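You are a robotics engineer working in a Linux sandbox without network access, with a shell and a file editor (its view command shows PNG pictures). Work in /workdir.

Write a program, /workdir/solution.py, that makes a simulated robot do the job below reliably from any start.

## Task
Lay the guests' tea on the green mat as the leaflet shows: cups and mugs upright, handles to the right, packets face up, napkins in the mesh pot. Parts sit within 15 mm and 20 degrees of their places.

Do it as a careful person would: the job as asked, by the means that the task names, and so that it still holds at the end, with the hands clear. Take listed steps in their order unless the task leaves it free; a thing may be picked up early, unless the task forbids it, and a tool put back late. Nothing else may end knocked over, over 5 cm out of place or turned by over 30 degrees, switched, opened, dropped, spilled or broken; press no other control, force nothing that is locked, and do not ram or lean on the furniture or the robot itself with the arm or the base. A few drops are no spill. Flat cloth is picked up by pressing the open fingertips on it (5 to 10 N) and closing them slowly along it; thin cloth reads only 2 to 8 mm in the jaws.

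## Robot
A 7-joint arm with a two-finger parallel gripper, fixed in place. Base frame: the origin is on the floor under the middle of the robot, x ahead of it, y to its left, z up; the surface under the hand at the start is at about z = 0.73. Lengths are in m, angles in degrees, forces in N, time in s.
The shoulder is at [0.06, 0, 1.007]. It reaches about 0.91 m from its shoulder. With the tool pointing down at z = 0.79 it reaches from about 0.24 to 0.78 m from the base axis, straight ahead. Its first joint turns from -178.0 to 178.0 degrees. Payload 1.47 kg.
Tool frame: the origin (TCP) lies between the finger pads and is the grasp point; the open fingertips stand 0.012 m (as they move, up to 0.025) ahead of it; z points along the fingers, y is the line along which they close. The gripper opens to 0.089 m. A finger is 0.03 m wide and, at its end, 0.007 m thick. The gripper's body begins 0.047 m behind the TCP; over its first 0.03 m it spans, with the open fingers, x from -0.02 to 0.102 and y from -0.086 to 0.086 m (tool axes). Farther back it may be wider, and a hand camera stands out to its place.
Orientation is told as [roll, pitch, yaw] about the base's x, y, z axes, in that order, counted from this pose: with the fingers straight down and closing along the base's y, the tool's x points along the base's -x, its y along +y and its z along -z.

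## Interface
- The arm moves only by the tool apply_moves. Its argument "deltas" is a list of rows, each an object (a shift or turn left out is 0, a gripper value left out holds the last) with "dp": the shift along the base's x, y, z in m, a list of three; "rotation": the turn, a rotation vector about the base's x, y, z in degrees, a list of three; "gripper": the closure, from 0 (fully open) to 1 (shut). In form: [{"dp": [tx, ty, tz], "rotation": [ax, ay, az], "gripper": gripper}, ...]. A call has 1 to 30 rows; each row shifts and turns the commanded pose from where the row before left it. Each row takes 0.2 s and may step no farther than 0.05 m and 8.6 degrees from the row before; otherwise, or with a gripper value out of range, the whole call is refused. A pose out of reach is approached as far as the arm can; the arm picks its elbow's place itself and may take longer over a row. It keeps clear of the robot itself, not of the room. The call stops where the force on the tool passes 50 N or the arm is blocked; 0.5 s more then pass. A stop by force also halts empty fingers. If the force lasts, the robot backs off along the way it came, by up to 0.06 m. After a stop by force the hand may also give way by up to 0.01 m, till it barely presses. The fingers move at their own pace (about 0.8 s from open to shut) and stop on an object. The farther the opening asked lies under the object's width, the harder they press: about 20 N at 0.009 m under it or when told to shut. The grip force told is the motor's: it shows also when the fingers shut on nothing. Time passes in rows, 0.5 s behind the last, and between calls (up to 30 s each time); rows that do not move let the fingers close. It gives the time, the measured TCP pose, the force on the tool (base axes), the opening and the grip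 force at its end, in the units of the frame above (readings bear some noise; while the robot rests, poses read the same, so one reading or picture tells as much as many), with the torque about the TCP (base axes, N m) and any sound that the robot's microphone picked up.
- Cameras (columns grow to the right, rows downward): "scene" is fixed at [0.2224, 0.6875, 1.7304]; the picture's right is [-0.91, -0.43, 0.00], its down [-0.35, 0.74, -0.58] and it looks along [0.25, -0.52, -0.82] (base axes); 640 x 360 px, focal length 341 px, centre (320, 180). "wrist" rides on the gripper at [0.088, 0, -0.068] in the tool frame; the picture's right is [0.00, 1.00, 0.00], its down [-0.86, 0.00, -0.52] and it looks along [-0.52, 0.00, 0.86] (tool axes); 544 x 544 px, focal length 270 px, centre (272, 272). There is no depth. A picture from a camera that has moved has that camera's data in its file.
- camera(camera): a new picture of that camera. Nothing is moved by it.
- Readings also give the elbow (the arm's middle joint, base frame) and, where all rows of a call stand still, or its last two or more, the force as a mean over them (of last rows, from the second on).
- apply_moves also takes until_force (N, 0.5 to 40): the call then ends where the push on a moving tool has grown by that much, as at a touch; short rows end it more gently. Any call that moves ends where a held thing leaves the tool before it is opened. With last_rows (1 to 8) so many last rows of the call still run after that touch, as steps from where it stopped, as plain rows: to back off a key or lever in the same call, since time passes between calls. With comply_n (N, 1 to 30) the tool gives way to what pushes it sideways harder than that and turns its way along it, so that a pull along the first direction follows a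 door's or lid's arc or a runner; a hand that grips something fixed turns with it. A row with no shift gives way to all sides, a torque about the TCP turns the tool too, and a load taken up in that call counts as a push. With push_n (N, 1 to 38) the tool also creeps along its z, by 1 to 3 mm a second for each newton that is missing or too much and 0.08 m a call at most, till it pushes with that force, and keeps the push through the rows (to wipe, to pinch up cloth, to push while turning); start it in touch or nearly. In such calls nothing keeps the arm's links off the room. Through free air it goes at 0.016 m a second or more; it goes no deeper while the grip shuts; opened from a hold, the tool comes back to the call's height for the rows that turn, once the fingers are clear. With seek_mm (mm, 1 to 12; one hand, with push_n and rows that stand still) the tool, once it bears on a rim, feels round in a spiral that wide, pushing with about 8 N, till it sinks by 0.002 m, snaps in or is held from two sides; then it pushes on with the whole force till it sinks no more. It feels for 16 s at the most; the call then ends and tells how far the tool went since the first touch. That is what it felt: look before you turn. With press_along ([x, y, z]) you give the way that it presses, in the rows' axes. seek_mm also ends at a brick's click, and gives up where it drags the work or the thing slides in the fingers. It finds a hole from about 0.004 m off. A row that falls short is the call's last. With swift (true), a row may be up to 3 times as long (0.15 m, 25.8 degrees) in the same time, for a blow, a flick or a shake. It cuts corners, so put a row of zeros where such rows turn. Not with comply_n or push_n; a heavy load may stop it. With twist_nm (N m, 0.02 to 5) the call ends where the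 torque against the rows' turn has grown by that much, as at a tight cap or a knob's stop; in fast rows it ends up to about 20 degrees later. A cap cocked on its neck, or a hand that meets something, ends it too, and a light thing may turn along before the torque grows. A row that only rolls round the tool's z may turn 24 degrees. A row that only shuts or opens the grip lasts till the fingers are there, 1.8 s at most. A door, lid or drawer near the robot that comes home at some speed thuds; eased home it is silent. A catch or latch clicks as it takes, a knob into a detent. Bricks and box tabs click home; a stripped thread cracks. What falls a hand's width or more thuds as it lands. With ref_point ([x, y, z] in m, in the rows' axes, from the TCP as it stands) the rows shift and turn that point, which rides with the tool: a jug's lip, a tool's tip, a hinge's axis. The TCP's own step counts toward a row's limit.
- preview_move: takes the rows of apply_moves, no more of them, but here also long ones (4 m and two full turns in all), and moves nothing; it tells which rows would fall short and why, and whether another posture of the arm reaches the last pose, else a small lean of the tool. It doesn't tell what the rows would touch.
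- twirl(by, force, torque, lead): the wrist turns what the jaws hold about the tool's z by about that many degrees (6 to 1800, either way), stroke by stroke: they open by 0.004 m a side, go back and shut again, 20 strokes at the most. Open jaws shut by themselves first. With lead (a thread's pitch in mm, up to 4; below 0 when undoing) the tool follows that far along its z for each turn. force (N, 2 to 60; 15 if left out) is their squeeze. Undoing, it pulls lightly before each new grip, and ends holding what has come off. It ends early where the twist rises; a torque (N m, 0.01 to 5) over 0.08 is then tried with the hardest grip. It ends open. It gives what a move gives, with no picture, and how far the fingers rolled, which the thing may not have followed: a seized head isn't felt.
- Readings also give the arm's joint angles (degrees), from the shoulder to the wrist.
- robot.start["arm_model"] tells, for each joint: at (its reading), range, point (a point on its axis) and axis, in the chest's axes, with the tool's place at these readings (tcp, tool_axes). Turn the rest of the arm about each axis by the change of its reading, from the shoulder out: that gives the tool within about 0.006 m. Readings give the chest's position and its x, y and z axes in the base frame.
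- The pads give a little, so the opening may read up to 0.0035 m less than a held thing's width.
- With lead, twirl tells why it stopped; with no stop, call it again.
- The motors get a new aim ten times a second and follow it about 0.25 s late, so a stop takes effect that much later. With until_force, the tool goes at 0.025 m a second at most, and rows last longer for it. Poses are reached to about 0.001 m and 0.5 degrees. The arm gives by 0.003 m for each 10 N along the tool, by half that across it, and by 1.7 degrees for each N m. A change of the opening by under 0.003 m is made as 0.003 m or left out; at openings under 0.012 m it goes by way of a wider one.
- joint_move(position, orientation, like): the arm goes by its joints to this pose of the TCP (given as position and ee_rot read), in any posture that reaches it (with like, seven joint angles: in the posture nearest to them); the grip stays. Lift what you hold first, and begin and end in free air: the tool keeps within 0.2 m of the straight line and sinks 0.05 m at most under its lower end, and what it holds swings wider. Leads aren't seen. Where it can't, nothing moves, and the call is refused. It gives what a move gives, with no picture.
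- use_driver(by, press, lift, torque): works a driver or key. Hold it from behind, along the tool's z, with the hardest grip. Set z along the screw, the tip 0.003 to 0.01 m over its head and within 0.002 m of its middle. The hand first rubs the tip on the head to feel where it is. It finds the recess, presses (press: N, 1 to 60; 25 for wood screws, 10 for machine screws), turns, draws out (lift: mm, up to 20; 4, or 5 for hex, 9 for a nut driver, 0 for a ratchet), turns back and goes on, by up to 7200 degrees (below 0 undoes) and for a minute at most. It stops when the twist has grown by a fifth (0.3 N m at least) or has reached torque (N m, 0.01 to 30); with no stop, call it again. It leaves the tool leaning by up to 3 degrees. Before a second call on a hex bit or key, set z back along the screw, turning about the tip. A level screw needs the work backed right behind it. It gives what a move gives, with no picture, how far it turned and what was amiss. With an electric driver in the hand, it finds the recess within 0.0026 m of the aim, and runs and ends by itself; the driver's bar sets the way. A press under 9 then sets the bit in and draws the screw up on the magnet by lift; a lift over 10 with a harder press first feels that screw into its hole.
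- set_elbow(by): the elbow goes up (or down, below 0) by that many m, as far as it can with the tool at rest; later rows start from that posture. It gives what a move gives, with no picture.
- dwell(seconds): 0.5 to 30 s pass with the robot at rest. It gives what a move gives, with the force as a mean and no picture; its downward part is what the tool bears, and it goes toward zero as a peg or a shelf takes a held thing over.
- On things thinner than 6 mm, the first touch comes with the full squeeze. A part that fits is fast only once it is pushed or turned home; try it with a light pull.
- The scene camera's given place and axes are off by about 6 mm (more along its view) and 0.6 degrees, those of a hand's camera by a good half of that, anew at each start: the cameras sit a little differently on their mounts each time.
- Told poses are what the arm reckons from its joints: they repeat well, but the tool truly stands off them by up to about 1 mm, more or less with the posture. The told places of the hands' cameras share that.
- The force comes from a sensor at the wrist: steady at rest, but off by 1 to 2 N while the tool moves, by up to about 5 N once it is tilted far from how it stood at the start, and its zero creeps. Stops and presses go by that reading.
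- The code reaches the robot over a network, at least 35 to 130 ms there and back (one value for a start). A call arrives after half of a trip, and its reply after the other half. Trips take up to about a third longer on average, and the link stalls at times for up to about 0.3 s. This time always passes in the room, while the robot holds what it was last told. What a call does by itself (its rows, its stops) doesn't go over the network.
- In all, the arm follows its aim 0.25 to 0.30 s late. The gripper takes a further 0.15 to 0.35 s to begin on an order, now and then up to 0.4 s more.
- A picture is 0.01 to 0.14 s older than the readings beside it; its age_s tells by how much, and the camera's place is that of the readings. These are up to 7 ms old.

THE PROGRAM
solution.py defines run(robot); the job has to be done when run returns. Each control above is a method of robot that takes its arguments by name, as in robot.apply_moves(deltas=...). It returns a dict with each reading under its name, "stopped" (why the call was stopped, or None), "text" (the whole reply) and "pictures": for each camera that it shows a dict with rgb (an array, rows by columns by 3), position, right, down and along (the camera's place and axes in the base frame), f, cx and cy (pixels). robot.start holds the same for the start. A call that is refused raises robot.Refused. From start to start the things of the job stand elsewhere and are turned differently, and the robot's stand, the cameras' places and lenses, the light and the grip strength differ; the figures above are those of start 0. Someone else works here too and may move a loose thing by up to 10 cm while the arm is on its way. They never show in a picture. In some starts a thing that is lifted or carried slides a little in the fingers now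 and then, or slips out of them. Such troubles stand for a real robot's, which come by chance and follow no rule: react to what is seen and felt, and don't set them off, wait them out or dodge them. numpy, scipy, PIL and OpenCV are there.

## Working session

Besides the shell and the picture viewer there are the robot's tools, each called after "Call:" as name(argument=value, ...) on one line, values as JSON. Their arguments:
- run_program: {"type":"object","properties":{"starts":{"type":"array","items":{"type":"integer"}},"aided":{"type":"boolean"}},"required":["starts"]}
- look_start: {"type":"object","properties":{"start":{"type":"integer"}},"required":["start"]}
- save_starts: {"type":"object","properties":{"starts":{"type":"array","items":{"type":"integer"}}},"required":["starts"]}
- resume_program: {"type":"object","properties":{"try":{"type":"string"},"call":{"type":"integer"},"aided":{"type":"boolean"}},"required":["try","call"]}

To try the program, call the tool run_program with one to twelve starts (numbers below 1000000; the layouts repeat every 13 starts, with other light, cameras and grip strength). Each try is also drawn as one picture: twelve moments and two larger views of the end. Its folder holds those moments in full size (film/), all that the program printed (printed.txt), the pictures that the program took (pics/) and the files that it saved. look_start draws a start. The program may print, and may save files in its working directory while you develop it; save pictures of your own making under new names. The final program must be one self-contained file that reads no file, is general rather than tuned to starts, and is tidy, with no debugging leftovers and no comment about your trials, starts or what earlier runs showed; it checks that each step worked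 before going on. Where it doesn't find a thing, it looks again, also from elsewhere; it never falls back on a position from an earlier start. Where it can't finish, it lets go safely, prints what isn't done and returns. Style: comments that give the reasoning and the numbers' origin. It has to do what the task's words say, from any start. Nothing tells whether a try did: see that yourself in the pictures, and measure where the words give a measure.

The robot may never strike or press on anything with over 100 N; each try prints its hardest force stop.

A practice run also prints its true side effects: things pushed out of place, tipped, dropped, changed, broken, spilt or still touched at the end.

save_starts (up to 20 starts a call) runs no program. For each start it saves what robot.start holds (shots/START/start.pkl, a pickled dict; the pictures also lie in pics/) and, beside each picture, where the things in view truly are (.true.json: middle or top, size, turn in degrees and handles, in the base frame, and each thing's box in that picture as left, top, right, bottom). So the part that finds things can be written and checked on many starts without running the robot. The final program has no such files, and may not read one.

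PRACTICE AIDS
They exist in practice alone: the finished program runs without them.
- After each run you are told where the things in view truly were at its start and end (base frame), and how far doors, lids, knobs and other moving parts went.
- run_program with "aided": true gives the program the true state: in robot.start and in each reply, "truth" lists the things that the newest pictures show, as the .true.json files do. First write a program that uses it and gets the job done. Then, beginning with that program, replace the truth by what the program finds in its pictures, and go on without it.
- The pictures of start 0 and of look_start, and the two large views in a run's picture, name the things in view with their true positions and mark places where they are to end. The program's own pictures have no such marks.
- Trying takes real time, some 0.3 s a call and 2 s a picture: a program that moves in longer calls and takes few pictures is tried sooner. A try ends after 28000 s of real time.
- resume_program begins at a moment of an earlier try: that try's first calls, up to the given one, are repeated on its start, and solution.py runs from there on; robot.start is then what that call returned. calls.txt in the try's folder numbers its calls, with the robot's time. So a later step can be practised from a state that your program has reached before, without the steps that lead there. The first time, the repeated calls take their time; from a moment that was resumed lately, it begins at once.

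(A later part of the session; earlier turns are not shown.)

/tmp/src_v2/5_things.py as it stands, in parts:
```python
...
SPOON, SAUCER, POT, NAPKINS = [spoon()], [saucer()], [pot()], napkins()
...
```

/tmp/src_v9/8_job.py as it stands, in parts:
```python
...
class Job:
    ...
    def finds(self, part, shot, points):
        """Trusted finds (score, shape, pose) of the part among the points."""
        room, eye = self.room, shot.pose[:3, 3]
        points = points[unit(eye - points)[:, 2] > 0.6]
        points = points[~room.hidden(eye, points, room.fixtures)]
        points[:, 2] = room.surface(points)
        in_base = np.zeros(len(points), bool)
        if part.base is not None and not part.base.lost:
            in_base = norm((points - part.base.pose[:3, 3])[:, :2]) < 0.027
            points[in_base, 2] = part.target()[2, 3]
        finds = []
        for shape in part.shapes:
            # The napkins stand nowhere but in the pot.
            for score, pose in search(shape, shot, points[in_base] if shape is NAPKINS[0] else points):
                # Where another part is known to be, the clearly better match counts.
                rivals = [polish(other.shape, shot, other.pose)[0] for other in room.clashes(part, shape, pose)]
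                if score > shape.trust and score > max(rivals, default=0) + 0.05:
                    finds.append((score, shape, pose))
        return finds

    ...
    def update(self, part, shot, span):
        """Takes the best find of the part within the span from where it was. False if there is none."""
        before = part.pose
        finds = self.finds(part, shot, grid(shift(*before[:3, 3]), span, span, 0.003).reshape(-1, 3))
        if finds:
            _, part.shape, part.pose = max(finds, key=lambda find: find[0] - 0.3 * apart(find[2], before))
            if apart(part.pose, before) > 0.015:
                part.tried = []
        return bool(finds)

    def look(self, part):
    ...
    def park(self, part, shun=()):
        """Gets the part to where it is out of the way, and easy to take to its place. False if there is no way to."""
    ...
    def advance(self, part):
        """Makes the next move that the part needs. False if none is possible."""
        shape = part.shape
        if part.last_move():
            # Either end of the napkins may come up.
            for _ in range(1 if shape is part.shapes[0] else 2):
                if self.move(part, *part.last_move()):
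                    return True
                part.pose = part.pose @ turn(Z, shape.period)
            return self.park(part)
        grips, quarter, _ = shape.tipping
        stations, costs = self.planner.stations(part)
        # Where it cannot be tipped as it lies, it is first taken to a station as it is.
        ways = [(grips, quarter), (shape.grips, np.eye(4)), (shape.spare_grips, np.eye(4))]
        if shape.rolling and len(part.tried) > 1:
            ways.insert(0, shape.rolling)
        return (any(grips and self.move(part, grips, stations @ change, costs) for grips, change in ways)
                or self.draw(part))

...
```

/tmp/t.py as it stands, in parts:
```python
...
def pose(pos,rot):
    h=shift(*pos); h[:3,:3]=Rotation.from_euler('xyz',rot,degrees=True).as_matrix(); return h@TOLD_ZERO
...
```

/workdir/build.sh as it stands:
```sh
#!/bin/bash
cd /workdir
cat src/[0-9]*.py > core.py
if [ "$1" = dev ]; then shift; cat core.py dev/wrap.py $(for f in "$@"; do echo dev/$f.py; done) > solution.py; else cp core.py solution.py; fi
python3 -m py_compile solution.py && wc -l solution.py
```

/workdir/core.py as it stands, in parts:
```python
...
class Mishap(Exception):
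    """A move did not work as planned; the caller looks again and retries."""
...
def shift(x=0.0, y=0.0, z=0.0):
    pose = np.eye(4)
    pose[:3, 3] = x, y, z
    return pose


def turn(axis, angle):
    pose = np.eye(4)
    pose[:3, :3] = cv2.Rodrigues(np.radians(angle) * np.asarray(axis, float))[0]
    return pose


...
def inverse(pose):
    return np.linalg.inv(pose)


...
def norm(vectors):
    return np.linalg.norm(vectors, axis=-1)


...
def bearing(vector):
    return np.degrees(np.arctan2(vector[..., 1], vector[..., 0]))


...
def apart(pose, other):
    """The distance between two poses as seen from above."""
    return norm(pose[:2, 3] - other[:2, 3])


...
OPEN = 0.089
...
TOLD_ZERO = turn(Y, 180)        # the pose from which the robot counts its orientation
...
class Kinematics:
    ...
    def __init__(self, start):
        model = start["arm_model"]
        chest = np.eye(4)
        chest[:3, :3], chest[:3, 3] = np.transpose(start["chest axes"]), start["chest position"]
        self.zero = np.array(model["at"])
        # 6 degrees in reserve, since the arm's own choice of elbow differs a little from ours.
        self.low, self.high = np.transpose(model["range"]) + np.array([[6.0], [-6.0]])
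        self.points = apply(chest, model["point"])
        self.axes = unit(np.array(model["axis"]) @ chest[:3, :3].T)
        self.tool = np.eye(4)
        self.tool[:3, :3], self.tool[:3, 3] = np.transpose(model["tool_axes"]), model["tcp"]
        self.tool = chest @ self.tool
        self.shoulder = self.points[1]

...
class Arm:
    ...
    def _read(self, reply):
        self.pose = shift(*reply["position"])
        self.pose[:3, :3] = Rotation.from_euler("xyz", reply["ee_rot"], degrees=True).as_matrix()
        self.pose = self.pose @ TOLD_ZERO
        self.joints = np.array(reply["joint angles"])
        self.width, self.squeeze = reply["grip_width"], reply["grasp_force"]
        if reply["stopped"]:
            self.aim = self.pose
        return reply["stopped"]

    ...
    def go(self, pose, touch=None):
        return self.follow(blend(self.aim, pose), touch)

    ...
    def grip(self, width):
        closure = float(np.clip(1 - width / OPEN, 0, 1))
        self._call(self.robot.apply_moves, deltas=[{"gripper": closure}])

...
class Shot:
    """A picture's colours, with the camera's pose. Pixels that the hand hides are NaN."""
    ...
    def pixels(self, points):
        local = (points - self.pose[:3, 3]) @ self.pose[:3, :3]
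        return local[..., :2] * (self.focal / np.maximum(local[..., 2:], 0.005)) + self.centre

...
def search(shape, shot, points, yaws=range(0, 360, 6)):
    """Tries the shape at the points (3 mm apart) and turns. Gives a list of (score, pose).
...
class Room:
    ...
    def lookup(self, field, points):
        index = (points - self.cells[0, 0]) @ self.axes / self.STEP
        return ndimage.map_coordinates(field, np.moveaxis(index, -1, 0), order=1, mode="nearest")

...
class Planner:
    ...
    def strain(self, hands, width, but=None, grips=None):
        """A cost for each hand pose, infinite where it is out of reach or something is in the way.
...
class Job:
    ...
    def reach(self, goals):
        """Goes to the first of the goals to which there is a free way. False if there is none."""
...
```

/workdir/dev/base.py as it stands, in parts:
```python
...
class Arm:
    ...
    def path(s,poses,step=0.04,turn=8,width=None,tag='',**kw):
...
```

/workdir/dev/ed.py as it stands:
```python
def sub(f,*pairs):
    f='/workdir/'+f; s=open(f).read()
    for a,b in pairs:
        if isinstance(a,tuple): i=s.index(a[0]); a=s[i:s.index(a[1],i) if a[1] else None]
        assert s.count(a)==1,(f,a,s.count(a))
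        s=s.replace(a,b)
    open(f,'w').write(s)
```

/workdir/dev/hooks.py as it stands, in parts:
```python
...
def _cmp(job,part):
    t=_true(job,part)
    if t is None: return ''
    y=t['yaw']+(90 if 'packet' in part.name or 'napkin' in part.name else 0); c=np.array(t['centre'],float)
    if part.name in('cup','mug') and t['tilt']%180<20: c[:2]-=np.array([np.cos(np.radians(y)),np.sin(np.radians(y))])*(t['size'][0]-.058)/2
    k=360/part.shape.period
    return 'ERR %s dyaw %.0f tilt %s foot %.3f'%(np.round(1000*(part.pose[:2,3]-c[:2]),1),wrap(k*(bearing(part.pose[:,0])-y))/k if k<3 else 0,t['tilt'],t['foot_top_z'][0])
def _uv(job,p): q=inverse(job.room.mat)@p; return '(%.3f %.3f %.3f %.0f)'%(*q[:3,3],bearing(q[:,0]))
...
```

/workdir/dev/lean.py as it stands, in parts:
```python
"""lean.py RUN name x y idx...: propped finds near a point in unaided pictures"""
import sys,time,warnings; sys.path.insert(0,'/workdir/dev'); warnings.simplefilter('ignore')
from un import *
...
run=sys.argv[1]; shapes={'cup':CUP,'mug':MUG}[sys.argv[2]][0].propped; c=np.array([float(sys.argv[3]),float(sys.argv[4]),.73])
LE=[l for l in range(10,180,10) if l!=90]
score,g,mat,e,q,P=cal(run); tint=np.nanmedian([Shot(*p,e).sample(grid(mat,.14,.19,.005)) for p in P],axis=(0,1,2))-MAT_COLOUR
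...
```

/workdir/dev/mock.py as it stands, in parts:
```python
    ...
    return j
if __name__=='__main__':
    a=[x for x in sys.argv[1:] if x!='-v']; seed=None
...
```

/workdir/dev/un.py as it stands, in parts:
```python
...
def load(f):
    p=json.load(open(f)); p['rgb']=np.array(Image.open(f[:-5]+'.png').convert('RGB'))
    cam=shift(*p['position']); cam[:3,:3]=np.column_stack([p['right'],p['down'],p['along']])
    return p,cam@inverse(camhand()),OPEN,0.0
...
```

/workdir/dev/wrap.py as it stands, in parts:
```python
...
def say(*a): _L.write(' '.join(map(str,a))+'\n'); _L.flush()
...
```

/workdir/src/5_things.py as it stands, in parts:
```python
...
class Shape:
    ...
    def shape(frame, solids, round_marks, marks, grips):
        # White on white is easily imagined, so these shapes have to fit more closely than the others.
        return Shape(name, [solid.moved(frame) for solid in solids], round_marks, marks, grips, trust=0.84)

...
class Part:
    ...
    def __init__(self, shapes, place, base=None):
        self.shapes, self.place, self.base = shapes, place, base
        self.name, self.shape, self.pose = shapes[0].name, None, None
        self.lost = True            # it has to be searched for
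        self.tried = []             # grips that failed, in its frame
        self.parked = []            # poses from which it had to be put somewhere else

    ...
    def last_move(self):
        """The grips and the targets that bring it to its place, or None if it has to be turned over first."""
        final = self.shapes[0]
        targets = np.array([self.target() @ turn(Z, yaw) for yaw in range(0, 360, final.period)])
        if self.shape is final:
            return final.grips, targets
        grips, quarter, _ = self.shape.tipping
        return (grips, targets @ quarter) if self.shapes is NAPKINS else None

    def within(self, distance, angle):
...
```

```bash
cd /workdir && cat > /tmp/e.py <<'E'
import sys; sys.path.insert(0,'/workdir/dev')
from ed import sub
sub('src/5_things.py',
('''        self.tried = []             # grips''','''        self.missed = False         # the last picture did not show it in one of its level shapes
        self.tried = []             # grips'''),
('''        grips, quarter, _ = self.shape.tipping
        return (grips, targets @ quarter) if self.shapes is NAPKINS else None
''','''        if self.shapes is NAPKINS:
            grips, quarter, _ = self.shape.tipping
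            return grips, targets @ quarter
        return None
'''))
sub('src/8_job.py',
('        for shape in part.shapes:\n','        for shape in part.shapes + (part.shapes[0].propped if part.missed else []):\n'),
('''                part.tried = []
        return bool(finds)''','''                part.tried = []
        part.missed = not finds or part.shape not in part.shapes
        return bool(finds)'''),
('''        grips, quarter, _ = shape.tipping
        stations''','''        if not shape.tipping:
            # A propped part that is set down on the bare table topples into one of its level shapes.
            return self.park(part)
        grips, quarter, _ = shape.tipping
        stations'''))
sub('dev/lean.py',("LE=[l for l in range(10,180,10) if l!=90]","LE=[l for l in range(-75,76,15) if l]"))
E
python3 /tmp/e.py && ./build.sh && python3 dev/lean.py 037_start121 cup .353 .347 66 68 69 70 71
```

```text
2074 solution.py
66 slope 22 d 0.33 0.80 L-75 (132 -45) y9| 0.80 L-15 (-26 -60) y149| 0.79 L30 (37 -109) y-43| 1s
68 slope 17 d 0.37 0.89 L-60 (136 -44) y-1| 0.85 L-15 (18 -98) y-50| 0.85 L30 (5 33) y86| 1s
69 slope 16 d 0.53 0.87 L30 (3 32) y84| 0.83 L30 (-0 32) y89| 0.81 L-45 (5 33) y-90| 1s
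70 slope 31 d 0.43 0.82 L-15 (-9 -53) y112| 0.79 L-75 (134 -60) y42| 0.76 L-15 (-33 -72) y156| 1s
71 slope 30 d 0.39 0.83 L60 (2 24) y86| 0.78 L60 (9 23) y78| 0.93 L30 (6 31) y86| 0.88 L45 (6 30) y85| 0.84 L-60 (6 40) y-89| 1s
```

View /workdir/view/s.png

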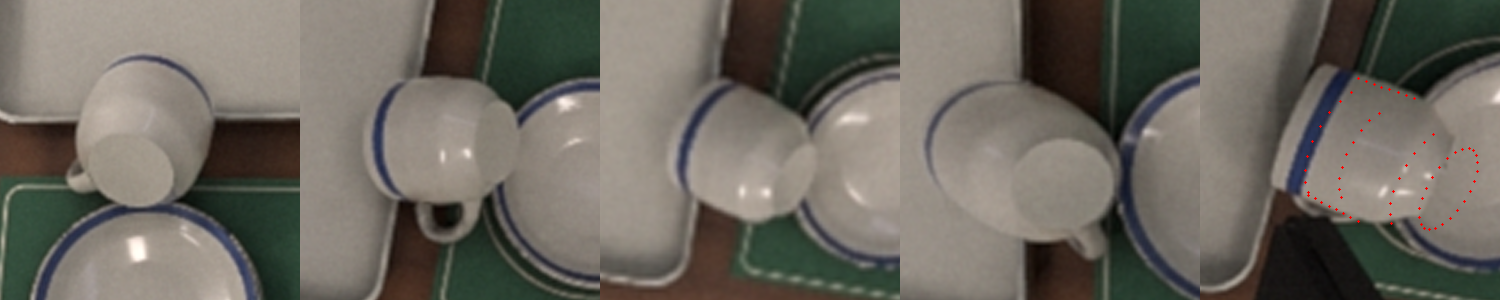

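```bash
cd /workdir && cat > dev/edge.py <<'E'
_rng=np.random.default_rng(int(_time.time()*1000)%100000+__import__('os').getpid())
_deliver=Job.deliver; _count={}
def _spots(s,part):
    r=s.room; out=[]
    c=r.cells[(np.abs(r.uncluttered)<.004)&(r.inland>.09)]; c=c[norm((c-s._tray)[:,:2])<.17]
    sa=[p for p in r.parts if p.name=='saucer' and r.lookup(r.inland,p.pose[None,:3,3])[0]>.07]; pk=[p for p in r.parts if 'packet' in p.name]
    for _ in range(60):
        u=_rng.random(); d=turn(Z,_rng.uniform(0,360))[:3,0]
        if u<.55 and len(c): p=c[_rng.integers(len(c))]+_rng.uniform(0,.018)*d
        elif u<.9 and sa: p=sa[_rng.integers(len(sa))].pose[:3,3]+_rng.uniform(.02,.06)*d
        else: p=pk[_rng.integers(3)].pose[:3,3]+_rng.uniform(.02,.05)*d
        if r.lookup(r.inland,p[None])[0]>.085 and all(apart(o.pose,shift(*p))>.085 for o in r.parts if o is not part and o.shape.height>.04): out.append(p)
    return out
def _dl(s,target):
    part,g,hand=s.held
    if part.name in('cup','mug') and part.shape in part.shapes and _count.get(part,0)<EDGE and __import__('sys').exc_info()[1] is None:
        goals=np.array([shift(*p)@turn(Z,bearing(part.pose[:,0])+_rng.uniform(-60,60))@hand@turn(Y,_rng.choice([0,0,-25,25,50])) for p in _spots(s,part)])
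        goals=goals[np.isfinite(s.planner.strain(shift(z=.03)@goals,g.release,part))] if len(goals) else []
        if s.reach(goals[:5]):
            _count[part]=_count.get(part,0)+1
            say('DROP',part.name,_uv(s,s.arm.pose@inverse(hand)))
            s.arm.grip(min(OPEN,g.width+.012)); s.arm.go(shift(z=.05)@s.arm.aim); s.arm.grip(max(0,g.width-.015))
            raise Mishap('forced drop %d'%_rng.integers(99))
    _deliver(s,target)
Job.deliver=_dl
EDGE=3
_sv=Job.survey
def _sv2(s):
    _sv(s); s._tray=np.mean([p.pose[:3,3] for p in s.room.parts if p.name in('cup','mug')],axis=0)
Job.survey=_sv2
_lay=Job.lay
Job.lay=lambda s,p: 'skipped' if p.name in('spoon','pot','napkins') else _lay(s,p)
def print(*a):
    say('PRINT',*a)
    if a[0]!='mishap' and 'skipped' not in a[-1] and 'the pot for it' not in a[-1]: _print(*a)
E
sed -i 's/^def _ix(p,sh): .*/def _ix(p,sh): return "L%d"%[l for l in range(-75,76,15) if l][p.shapes[0].propped.index(sh)] if sh in p.shapes[0].propped else (p.shapes+[sh]).index(sh)/' dev/wrap.py; ./build.sh dev hooks edge
```

```text
2190 solution.py
```

Call:
run_program(starts=[153,154,155,156,157,158], aided=true)

```text
start 153: the program ran to its end; ended at 2746 s after 1378 calls; force stops 0; side effects: none; picture: runs/047_start153/film.png
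truly, at the start (base frame, m): banded saucer middle [0.313, -0.208, 0.74], turned -81.0 degrees; banded cup middle [0.313, 0.44, 0.762], turned -171.0 degrees; banded mug middle [0.42, 0.445, 0.77], turned -171.0 degrees; brass spoon middle [0.512, 0.162, 0.737], turned -109.0 degrees; banded saucer middle [0.341, -0.377, 0.74], turned 56.0 degrees; banded cup middle [0.317, 0.348, 0.762], turned 180.0 degrees; banded mug middle [0.424, 0.353, 0.77], turned 180.0 degrees; brass spoon middle [0.658, 0.506, 0.733], turned -21.0 degrees; orange snack packet middle [0.495, -0.311, 0.741], turned -91.0 degrees; purple snack packet middle [0.548, -0.413, 0.741], turned -89.0 degrees; blue snack packet middle [0.482, -0.23, 0.741], turned -84.0 degrees; small mesh pot middle [0.556, 0.31, 0.774], turned -178.0 degrees; napkin bundle middle [0.597, -0.267, 0.739], turned 1.0 degrees; cup tray middle [0.373, 0.397, 0.738], turned -87.0 degrees; spoon rest middle [0.561, 0.429, 0.735], turned -90.0 degrees; green tea mat middle [0.427, 0.035, 0.732], turned -90.0 degrees
truly, at the end (base frame, m): banded saucer middle [0.352, 0.174, 0.744], turned -54.0 degrees; banded mug middle [0.512, 0.188, 0.77], turned -90.0 degrees; brass spoon middle [0.41, 0.055, 0.737], turned -90.0 degrees; banded saucer middle [0.352, -0.072, 0.744], turned 73.0 degrees; banded cup middle [0.349, -0.079, 0.768], turned -123.0 degrees; banded mug middle [0.512, -0.13, 0.77], turned -91.0 degrees; brass spoon middle [0.315, -0.355, 0.733], turned 44.0 degrees; orange snack packet middle [0.51, 0.112, 0.745], turned -86.0 degrees; purple snack packet middle [0.506, 0.042, 0.745], turned -87.0 degrees; blue snack packet middle [0.512, -0.047, 0.745], turned -82.0 degrees; small mesh pot middle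 [0.435, -0.234, 0.774], turned -179.0 degrees; napkin bundle middle [0.597, -0.267, 0.739], turned 1.0 degrees; green tea mat middle [0.427, 0.035, 0.732], turned -90.0 degrees; tea setting leaflet middle [0.729, 0.039, 0.863], turned -93.0 degrees
truly, parts that move: yellow mailer right inner wall turns from 90 (shut) to 0 (open) degrees: 0 at the start, 0 to 0 on the way, 0 at the end; yellow mailer right wall top turns from 90 (shut) to 0 (open) degrees: 0 at the start, 0 to 0 on the way, 0 at the end; yellow mailer right lid wing turns from 90 (shut) to 0 (open) degrees: 0 at the start, 0 to 0 on the way, 0 at the end
Not done: the cup: it is nowhere to be seen
Not done: the cup: no grip on it can be reached

start 154: the program ran to its end; ended at 5618 s after 2724 calls; force stops 0; side effects: guest mug broken; picture: runs/047_start154/film.png
truly, at the start (base frame, m): banded saucer middle [0.309, -0.305, 0.741], turned 39.0 degrees; banded cup middle [0.321, 0.318, 0.762], turned -177.0 degrees; banded mug middle [0.428, 0.312, 0.77], turned -177.0 degrees; brass spoon middle [0.561, 0.414, 0.743], turned 73.0 degrees; banded saucer middle [0.34, -0.463, 0.74], turned 171.0 degrees; banded cup middle [0.316, 0.226, 0.762], turned 174.0 degrees; banded mug middle [0.423, 0.22, 0.77], turned 174.0 degrees; brass spoon middle [0.743, 0.285, 0.733], turned -125.0 degrees; orange snack packet middle [0.48, -0.406, 0.741], turned -93.0 degrees; purple snack packet middle [0.497, -0.503, 0.741], turned -98.0 degrees; blue snack packet middle [0.504, -0.323, 0.741], turned -89.0 degrees; small mesh pot middle [0.559, 0.225, 0.774], turned 179.0 degrees; napkin bundle middle [0.623, -0.404, 0.739], turned 15.0 degrees; green tea mat middle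 [0.427, -0.065, 0.732], turned -90.0 degrees; tea setting leaflet middle [0.731, -0.063, 0.863], turned -95.0 degrees; cup tray middle [0.376, 0.269, 0.738], turned -93.0 degrees
truly, at the end (base frame, m): banded saucer middle [0.352, 0.073, 0.744], turned 84.0 degrees; banded cup middle [0.361, 0.052, 0.765], turned -42.0 degrees; banded mug middle [-6.075, -8.175, -59.985], turned -34.0 degrees; brass spoon middle [0.56, 0.416, 0.742], turned 75.0 degrees; banded saucer middle [0.346, -0.171, 0.744], turned 178.0 degrees; banded cup middle [0.347, -0.09, 0.768], turned 77.0 degrees; banded mug middle [0.512, 0.087, 0.77], turned -91.0 degrees; brass spoon middle [0.743, 0.285, 0.733], turned -125.0 degrees; orange snack packet middle [0.509, 0.009, 0.745], turned -89.0 degrees; purple snack packet middle [0.507, -0.069, 0.745], turned -84.0 degrees; blue snack packet middle [0.51, -0.141, 0.745], turned -90.0 degrees; small mesh pot middle [0.482, -0.359, 0.774], turned 180.0 degrees; napkin bundle middle [0.623, -0.404, 0.739], turned 15.0 degrees; green tea mat middle [0.427, -0.065, 0.732], turned -90.0 degrees; tea setting leaflet middle [0.731, -0.063, 0.863], turned -95.0 degrees; cup tray middle [0.381, 0.27, 0.738], turned -94.0 degrees
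truly, parts that move: yellow mailer right inner wall turns from 90 (shut) to 0 (open) degrees: 0 at the start, 0 to 0 on the way, 0 at the end; yellow mailer right lid wing turns from 90 (shut) to 0 (open) degrees: 0 at the start, 0 to 0 on the way, 0 at the end; yellow mailer right back ear turns from 90 (shut) to 0 (open) degrees: 0 at the start, 0 to 0 on the way, 0 at the end; yellow mailer right wall top turns from 90 (shut) to 0 (open) degrees: 0 at the start, 0 to 0 on the way, 0 at the end; yellow mailer right outer wall turns from 90 (shut) to 0 (open) degrees: -0 at the start, -0 to -0 on the way, -0 at the end
Not done: the mug: it is nowhere to be seen
Not done: the cup: it is nowhere to be seen
Not done: the cup: it is nowhere to be seen

start 155: the program ran to its end; ended at 1625 s after 888 calls; force stops 0; side effects: none; picture: runs/047_start155/film.png
truly, at the start (base frame, m): banded saucer middle [0.321, -0.28, 0.74], turned 16.0 degrees; banded cup middle [0.321, 0.397, 0.762], turned -174.0 degrees; banded mug middle [0.428, 0.397, 0.77], turned -174.0 degrees; brass spoon middle [0.704, 0.266, 0.733], turned 161.0 degrees; banded saucer middle [0.309, -0.438, 0.74], turned 101.0 degrees; banded cup middle [0.321, 0.304, 0.762], turned 177.0 degrees; banded mug middle [0.429, 0.305, 0.77], turned 177.0 degrees; brass spoon middle [0.535, 0.129, 0.737], turned -173.0 degrees; orange snack packet middle [0.494, -0.365, 0.741], turned -90.0 degrees; purple snack packet middle [0.482, -0.456, 0.741], turned 102.0 degrees; blue snack packet middle [0.49, -0.257, 0.741], turned -102.0 degrees; small mesh pot middle [0.563, 0.267, 0.774], turned -179.0 degrees; napkin bundle middle [0.624, -0.354, 0.739], turned 9.0 degrees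; green tea mat middle [0.427, -0.015, 0.732], turned -90.0 degrees; tea setting leaflet middle [0.743, -0.027, 0.863], turned -96.0 degrees; cup tray middle [0.379, 0.351, 0.738], turned -90.0 degrees
truly, at the end (base frame, m): banded saucer middle [0.35, 0.123, 0.744], turned 24.0 degrees; banded cup middle [0.349, 0.112, 0.766], turned -92.0 degrees; banded mug middle [0.511, 0.138, 0.77], turned -93.0 degrees; brass spoon middle [0.704, 0.266, 0.733], turned 161.0 degrees; banded saucer middle [0.354, -0.124, 0.744], turned 146.0 degrees; banded cup middle [0.529, 0.605, 0.752], turned 23.0 degrees; banded mug middle [0.512, -0.18, 0.77], turned -92.0 degrees; brass spoon middle [0.506, -0.291, 0.733], turned 140.0 degrees; orange snack packet middle [0.509, 0.062, 0.745], turned -86.0 degrees; purple snack packet middle [0.511, -0.015, 0.745], turned -89.0 degrees; blue snack packet middle [0.509, -0.09, 0.745], turned -90.0 degrees; small mesh pot middle [0.508, -0.38, 0.774], turned -179.0 degrees; napkin bundle middle [0.624, -0.354, 0.739], turned 9.0 degrees; green tea mat middle [0.427, -0.015, 0.732], turned -90.0 degrees; tea setting leaflet middle [0.743, -0.027, 0.863], turned -96.0 degrees
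truly, parts that move: yellow mailer right inner wall turns from 90 (shut) to 0 (open) degrees: 0 at the start, 0 to 0 on the way, 0 at the end; yellow mailer right wall top turns from 90 (shut) to 0 (open) degrees: 0 at the start, 0 to 0 on the way, 0 at the end
solution.py:2127: RuntimeWarning: invalid value encountered in arccos
  _hook(Job,'fetch',lambda s,p,g,h:(_tag('fetch')(s,p),say('FETCH',p.name,np.round(h[:3,3],3),'yaw %.0f lean %.0f'%(yaw_of(h),np.degrees(np.arccos(-h[2,2]))))))
Not done: the cup: no grip on it can be reached

start 156: the program ran to its end; ended at 2457 s after 1331 calls; force stops 0; side effects: none; picture: runs/047_start156/film.png
truly, at the start (base frame, m): banded saucer middle [0.387, -0.179, 0.74], turned -131.0 degrees; banded cup middle [0.37, 0.491, 0.762], turned -168.0 degrees; banded mug middle [0.476, 0.503, 0.77], turned -168.0 degrees; brass spoon middle [0.465, 0.272, 0.737], turned 135.0 degrees; banded saucer middle [0.386, -0.351, 0.74], turned -64.0 degrees; banded cup middle [0.38, 0.399, 0.762], turned -177.0 degrees; banded mug middle [0.487, 0.411, 0.77], turned -177.0 degrees; brass spoon middle [0.66, 0.597, 0.733], turned 6.0 degrees; orange snack packet middle [0.544, -0.282, 0.741], turned -96.0 degrees; purple snack packet middle [0.594, -0.363, 0.741], turned 91.0 degrees; blue snack packet middle [0.558, -0.186, 0.741], turned -82.0 degrees; small mesh pot middle [0.747, 0.397, 0.774], turned 27.0 degrees; napkin bundle middle [0.753, -0.231, 0.739], turned 0.0 degrees; green tea mat middle [0.477, 0.085, 0.732], turned -90.0 degrees; tea setting leaflet middle [0.77, 0.083, 0.863], turned -95.0 degrees
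truly, at the end (base frame, m): banded saucer middle [0.4, 0.224, 0.744], turned -164.0 degrees; banded cup middle [0.401, 0.212, 0.766], turned -93.0 degrees; banded mug middle [0.562, 0.239, 0.77], turned -90.0 degrees; brass spoon middle [0.581, -0.209, 0.733], turned 45.0 degrees; banded saucer middle [0.402, -0.015, 0.744], turned -34.0 degrees; banded cup middle [0.403, -0.025, 0.766], turned -91.0 degrees; banded mug middle [0.563, -0.079, 0.77], turned -91.0 degrees; brass spoon middle [0.66, 0.597, 0.733], turned 6.0 degrees; orange snack packet middle [0.557, 0.159, 0.745], turned -84.0 degrees; purple snack packet middle [0.561, 0.086, 0.745], turned -99.0 degrees; blue snack packet middle [0.557, 0.004, 0.745], turned -93.0 degrees; small mesh pot middle [0.747, 0.397, 0.774], turned 27.0 degrees; napkin bundle middle [0.753, -0.231, 0.739], turned 0.0 degrees; green tea mat middle [0.477, 0.085, 0.732], turned -90.0 degrees; tea setting leaflet middle [0.77, 0.083, 0.863], turned -95.0 degrees; cup tray middle [0.442, 0.47, 0.738], turned -84.0 degrees
truly, parts that move: yellow mailer right inner wall turns from 90 (shut) to 0 (open) degrees: 0 at the start, 0 to 0 on the way, 0 at the end

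start 157: the program ran to its end; ended at 3372 s after 1735 calls; force stops 0; side effects: none; picture: runs/047_start157/film.png
truly, at the start (base frame, m): banded saucer middle [0.327, -0.25, 0.74], turned 180.0 degrees; banded cup middle [0.308, 0.443, 0.762], turned -172.0 degrees; banded mug middle [0.415, 0.446, 0.77], turned -172.0 degrees; brass spoon middle [0.784, 0.28, 0.733], turned 166.0 degrees; banded saucer middle [0.32, -0.4, 0.74], turned 152.0 degrees; banded cup middle [0.311, 0.351, 0.762], turned 179.0 degrees; banded mug middle [0.418, 0.354, 0.77], turned 179.0 degrees; brass spoon middle [0.39, 0.183, 0.737], turned 85.0 degrees; orange snack packet middle [0.492, -0.308, 0.741], turned -88.0 degrees; purple snack packet middle [0.491, -0.41, 0.741], turned -90.0 degrees; blue snack packet middle [0.504, -0.223, 0.741], turned -89.0 degrees; small mesh pot middle [0.579, 0.309, 0.774], turned 166.0 degrees; napkin bundle middle [0.628, -0.34, 0.739], turned -13.0 degrees; tea setting leaflet middle [0.736, 0.016, 0.863], turned -98.0 degrees; green tea mat middle [0.427, 0.035, 0.732], turned -90.0 degrees
truly, at the end (base frame, m): banded saucer middle [0.351, 0.173, 0.744], turned 154.0 degrees; banded cup middle [0.348, -0.078, 0.768], turned -110.0 degrees; banded mug middle [0.512, 0.187, 0.77], turned -88.0 degrees; brass spoon middle [0.784, 0.28, 0.733], turned 166.0 degrees; banded saucer middle [0.351, -0.072, 0.744], turned -162.0 degrees; banded cup middle [0.397, 0.518, 0.756], turned -66.0 degrees; banded mug middle [0.513, -0.131, 0.77], turned -89.0 degrees; brass spoon middle [0.338, 0.054, 0.737], turned 0.0 degrees; orange snack packet middle [0.511, 0.105, 0.745], turned -110.0 degrees; purple snack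 packet middle [0.511, 0.033, 0.745], turned -94.0 degrees; blue snack packet middle [0.51, -0.041, 0.745], turned -90.0 degrees; small mesh pot middle [0.479, -0.356, 0.774], turned 161.0 degrees; napkin bundle middle [0.628, -0.34, 0.739], turned -13.0 degrees; green tea mat middle [0.427, 0.035, 0.732], turned -90.0 degrees; tea setting leaflet middle [0.736, 0.016, 0.863], turned -98.0 degrees
truly, parts that move: yellow mailer right inner wall turns from 90 (shut) to 0 (open) degrees: 0 at the start, 0 to 0 on the way, 0 at the end; yellow mailer right wall top turns from 90 (shut) to 0 (open) degrees: 0 at the start, 0 to 0 on the way, 0 at the end; yellow mailer right lid wing turns from 90 (shut) to 0 (open) degrees: 0 at the start, 0 to 0 on the way, 0 at the end
solution.py:2127: RuntimeWarning: invalid value encountered in arccos
  _hook(Job,'fetch',lambda s,p,g,h:(_tag('fetch')(s,p),say('FETCH',p.name,np.round(h[:3,3],3),'yaw %.0f lean %.0f'%(yaw_of(h),np.degrees(np.arccos(-h[2,2]))))))
Not done: the cup: no grip on it can be reached
Not done: the cup: it is nowhere to be seen

start 158: the program ran to its end; ended at 5331 s after 2571 calls; force stops 0; side effects: guest cup broken; picture: runs/047_start158/film.png
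truly, at the start (base frame, m): banded saucer middle [0.324, -0.21, 0.74], turned 168.0 degrees; banded cup middle [0.316, 0.457, 0.762], turned -174.0 degrees; banded mug middle [0.423, 0.457, 0.77], turned -174.0 degrees; brass spoon middle [0.528, 0.197, 0.737], turned 160.0 degrees; banded saucer middle [0.326, -0.366, 0.74], turned 60.0 degrees; banded cup middle [0.316, 0.365, 0.762], turned 177.0 degrees; banded mug middle [0.423, 0.365, 0.77], turned 177.0 degrees; brass spoon middle [0.729, 0.415, 0.736], turned -177.0 degrees; orange snack packet middle [0.477, -0.267, 0.741], turned -90.0 degrees; purple snack packet middle [0.502, -0.355, 0.741], turned -100.0 degrees; blue snack packet middle [0.504, -0.175, 0.741], turned -87.0 degrees; small mesh pot middle [0.559, 0.371, 0.774], turned 173.0 degrees; napkin bundle middle [0.694, -0.246, 0.739], turned 32.0 degrees
truly, at the end (base frame, m): banded saucer middle [0.357, 0.219, 0.744], turned -150.0 degrees; banded cup middle [0.354, -0.012, 0.768], turned 82.0 degrees; brass spoon middle [0.603, -0.206, 0.733], turned -90.0 degrees; banded saucer middle [0.352, -0.019, 0.744], turned 106.0 degrees; banded cup middle [-8.044, -7.976, -60.019], turned 153.0 degrees; banded mug middle [0.512, -0.08, 0.77], turned -91.0 degrees; brass spoon middle [0.729, 0.415, 0.736], turned -177.0 degrees; orange snack packet middle [0.509, 0.161, 0.745], turned -90.0 degrees; purple snack packet middle [0.509, 0.086, 0.745], turned -91.0 degrees; blue snack packet middle [0.51, 0.011, 0.745], turned -91.0 degrees; small mesh pot middle [0.559, 0.371, 0.774], turned 173.0 degrees; napkin bundle middle [0.694, -0.246, 0.739], turned 32.0 degrees; green tea mat middle [0.427, 0.085, 0.732], turned -90.0 degrees;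 tea setting leaflet middle [0.716, 0.125, 0.863], turned -91.0 degrees
truly, parts that move: yellow mailer right inner wall turns from 90 (shut) to 0 (open) degrees: 0 at the start, 0 to 0 on the way, 0 at the end; yellow mailer right back ear turns from 90 (shut) to 0 (open) degrees: 0 at the start, 0 to 0 on the way, 0 at the end; yellow mailer right wall top turns from 90 (shut) to 0 (open) degrees: 0 at the start, 0 to 0 on the way, 0 at the end; yellow mailer right lid wing turns from 90 (shut) to 0 (open) degrees: 0 at the start, 0 to 0 on the way, 0 at the end; yellow mailer right outer wall turns from 90 (shut) to 0 (open) degrees: -0 at the start, -0 to -0 on the way, -0 at the end
solution.py:2127: RuntimeWarning: invalid value encountered in arccos
  _hook(Job,'fetch',lambda s,p,g,h:(_tag('fetch')(s,p),say('FETCH',p.name,np.round(h[:3,3],3),'yaw %.0f lean %.0f'%(yaw_of(h),np.degrees(np.arccos(-h[2,2]))))))
Not done: the mug: it is nowhere to be seen
Not done: the cup: it is nowhere to be seen
Not done: the cup: it is nowhere to be seen
```

```bash
cd /workdir; cat > dev/drops.py <<'E'
import sys,glob,re
for d in sorted(glob.glob('/workdir/runs/%s*'%sys.argv[1])):
    out=[]; pic=0
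    for l in open(d+'/log.txt'):
        m=re.search(r'pic (\d+)',l)
        if m: pic=int(m.group(1))
        if l.startswith('DROP'): out.append(['%s@%d'%(l.split()[1],pic+1)])
        elif not out: continue
        elif l.startswith('LOOK') and l.split()[1] in('cup','mug'):
            t=re.search(r'tilt (\S+)',l); e=re.search(r'ERR \[\s*(\S+)\s+(\S+?)\s*\]',l)
            out[-1].append('%s/%.0f'%(l.split()[2],float(t.group(1))) if t else l.split()[2])
        elif l.startswith('PRINT mishap') and 'forced' not in l:
            out[-1].append('!'+l.split('|')[1].strip().replace('it is ','').replace('the ','')[:8].replace(' ','_')+str(pic))
    print(d[-3:])
    for o in out:
        odd=any('!' in x or 'L' in x for x in o)
        print('  ',' '.join(o[:16])+(' ..%d'%len(o) if len(o)>16 else '')) if odd else print('  .'+o[1] if len(o)>1 else '',end='')
E
python3 dev/drops.py 047
```

```text
153
  .2/93  .2/82   mug@27 2/75 !no_longe28 2/75 0/0 0/0 1/180
  .2/90  .2/82  .2/90   cup@56 !not_to_b60 !nowhere_71 !nowhere_82 !nowhere_93 !nowhere_104 1/180
  .2/88  .2/88   cup@122 2/88 2/88 !no_grip_127 2/88 !no_grip_128 2/88 !no_grip_129 2/88 !no_grip_130 0/0 0/0 !nowhere_145 !nowhere_156 !nowhere_167 !nowhere_178 ..36
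154
  .1/180   mug@23 !not_to_b27 !not_to_b38 !nowhere_49 !nowhere_60 !nowhere_71 !nowhere_82 3/67 2/90
  .3/67   mug@92 2/97 !no_longe93 2/97
  .2/90  .2/90   cup@107 2/90 !no_grip_107 2/90 !no_grip_108 2/90 !no_grip_109 2/90 !no_grip_110 1/156
   cup@121 !not_to_b125 3/60 3/60 3/60 3/60 3/60 3/59 3/60 3/60 3/60 3/60 3/60 3/60 3/60 3/60 ..37
   cup@268 !not_to_b272 !nowhere_283 !nowhere_294 !nowhere_305 !nowhere_316 !nowhere_327 !nowhere_338 !nowhere_349 !nowhere_360 !not_to_b370 !nowhere_381 !nowhere_392 !nowhere_403 !nowhere_414 !nowhere_425 ..23
155
  .2/94  .3/67   mug@27 2/81 !not_to_b32 2/81 2/81 2/90 0/0 0/0 1/180
  .2/90  .0/5   mug@60 2/91 2/94 0/0 0/0 !no_longe70 1/180
   cup@79 2/88 !no_grip_83 2/88 !no_grip_84 2/88 !no_grip_85 2/88 !no_grip_86 1/180
  .0/0  .1/180   cup@95 1/180 !no_longe96 1/180 0/0 0/0 2/88 !no_grip_104 2/88 !no_grip_105 2/88 !no_grip_106 2/88 !no_grip_107 2/88 !no_grip_109 ..22
156
  .2/90   mug@22 2/69 !jaws_did24 2/68 !jaws_did26 2/66
  .0/14   mug@36 2/92 !arm_stop37 2/93
  .2/90   mug@43 2/90 2/90 !fingers_47 2/90 0/0 0/0 1/180
  .3/59   cup@106 2/59 !no_longe109 2/59 !no_longe111 2/59 !jaws_did112 2/88 !arm_stop115 2/88
  .2/88   cup@123 2/88 !arm_stop125 0/0 0/0 2/88
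  .3/59   cup@137 3/50 3/59 3/59 3/59 !arm_stop147 2/88 0/0 0/0
157
  .2/97  .3/67  .3/43   mug@43 2/91 !arm_stop45 2/101
  .3/61   mug@55 3/71 2/90 2/90 0/0 !arm_stop63 0/0 0/0 1/180
   cup@79 2/88 !arm_stop82 2/88
  .3/59  .2/88   cup@112 2/88 !no_grip_112 2/88 !no_grip_113 2/88 !no_grip_114 2/88 !no_grip_115 1/158
   cup@118 !not_to_b122 !nowhere_133 !nowhere_144 !nowhere_155 !nowhere_166 2/88 !no_grip_168 2/88 !no_grip_169 2/88 !no_grip_170 2/88 !no_grip_171 !nowhere_182 !nowhere_193 ..30
158
   mug@23 2/75 !no_longe25 2/75 !no_longe27 2/75
  .2/90  .3/73   mug@45 !not_to_b49 !nowhere_60 !not_to_b66 !nowhere_77 !nowhere_88 !nowhere_99 !nowhere_110 !no_longe112 1/180
  .1/159  .2/88   cup@126 !not_to_b130 !nowhere_141 !nowhere_152 !nowhere_163 !nowhere_174 1/180
   cup@177 !not_to_b181 !nowhere_192 !nowhere_203 !nowhere_214 !nowhere_225 !nowhere_237 !nowhere_248 !nowhere_259 !nowhere_270 !nowhere_281 !nowhere_292 !nowhere_303 !nowhere_314 !nowhere_325 !nowhere_336 ..30
```

```bash
cd /workdir && cat > dev/v.py <<'E'
"""v.py cols run:idx ...: crops round the looked-for vessel that is the most tilted"""
import sys,glob,pickle; sys.path.insert(0,'/workdir')
from core import *
from PIL import Image
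def get(a):
    r,k=a.split(':'); d=sorted(glob.glob('/workdir/runs/*'+r))[-1]; p=pickle.load(open('%s/p%03d.pkl'%(d,int(k)),'rb'))
    p['rgb']=cv2.imdecode(p['rgb'],1); R=p['reading']
    pose=shift(*R['position']); pose[:3,:3]=Rotation.from_euler('xyz',R['ee_rot'],degrees=True).as_matrix(); pose=pose@TOLD_ZERO
    sh=Shot(p,pose,R['grip_width'],R['joint angles'][6],p['cal'][1],p['cal'][2])
    T=[t for t in p['truth'] if t['name'] in('banded cup','banded mug') and t['name'].split()[1] in p['tag']+' cup'*('final' in p['tag']) and t['centre'][2]>0]
    t=max(T,key=lambda t:min(t['tilt'],180-t['tilt']))
    return p,sh,t
if __name__=='__main__':
    cols=int(sys.argv[1]); ims=[]
    for a in sys.argv[2:]:
        p,sh,t=get(a); c=np.array(t['centre'],float)
        px=sh.pixels(c); r=.10/norm(c-sh.pose[:3,3])*270; M=np.array([[140/r,0,140-px[0]*140/r],[0,140/r,140-px[1]*140/r]])
        o=cv2.warpAffine(p['rgb'],M,(280,280),flags=cv2.INTER_CUBIC); cv2.putText(o,'%s t%.0f z%.3f'%(a,t['tilt'],t['foot_top_z'][0]),(3,14),0,.45,(255,255,0),1); ims.append(o)
    ims+=[0*ims[0]]*(-len(ims)%cols)
    Image.fromarray(np.vstack([np.hstack(ims[i:i+cols]) for i in range(0,len(ims),cols)])).save('/workdir/view/s.png')
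E
python3 dev/v.py 6 153:56 153:127 153:134 154:23 154:107 154:121 154:135 154:268 155:83 155:104 155:27 156:22 156:106 157:112 157:118 158:23 158:45 158:126 158:177 157:32 154:85
```

```text
(no output)
```

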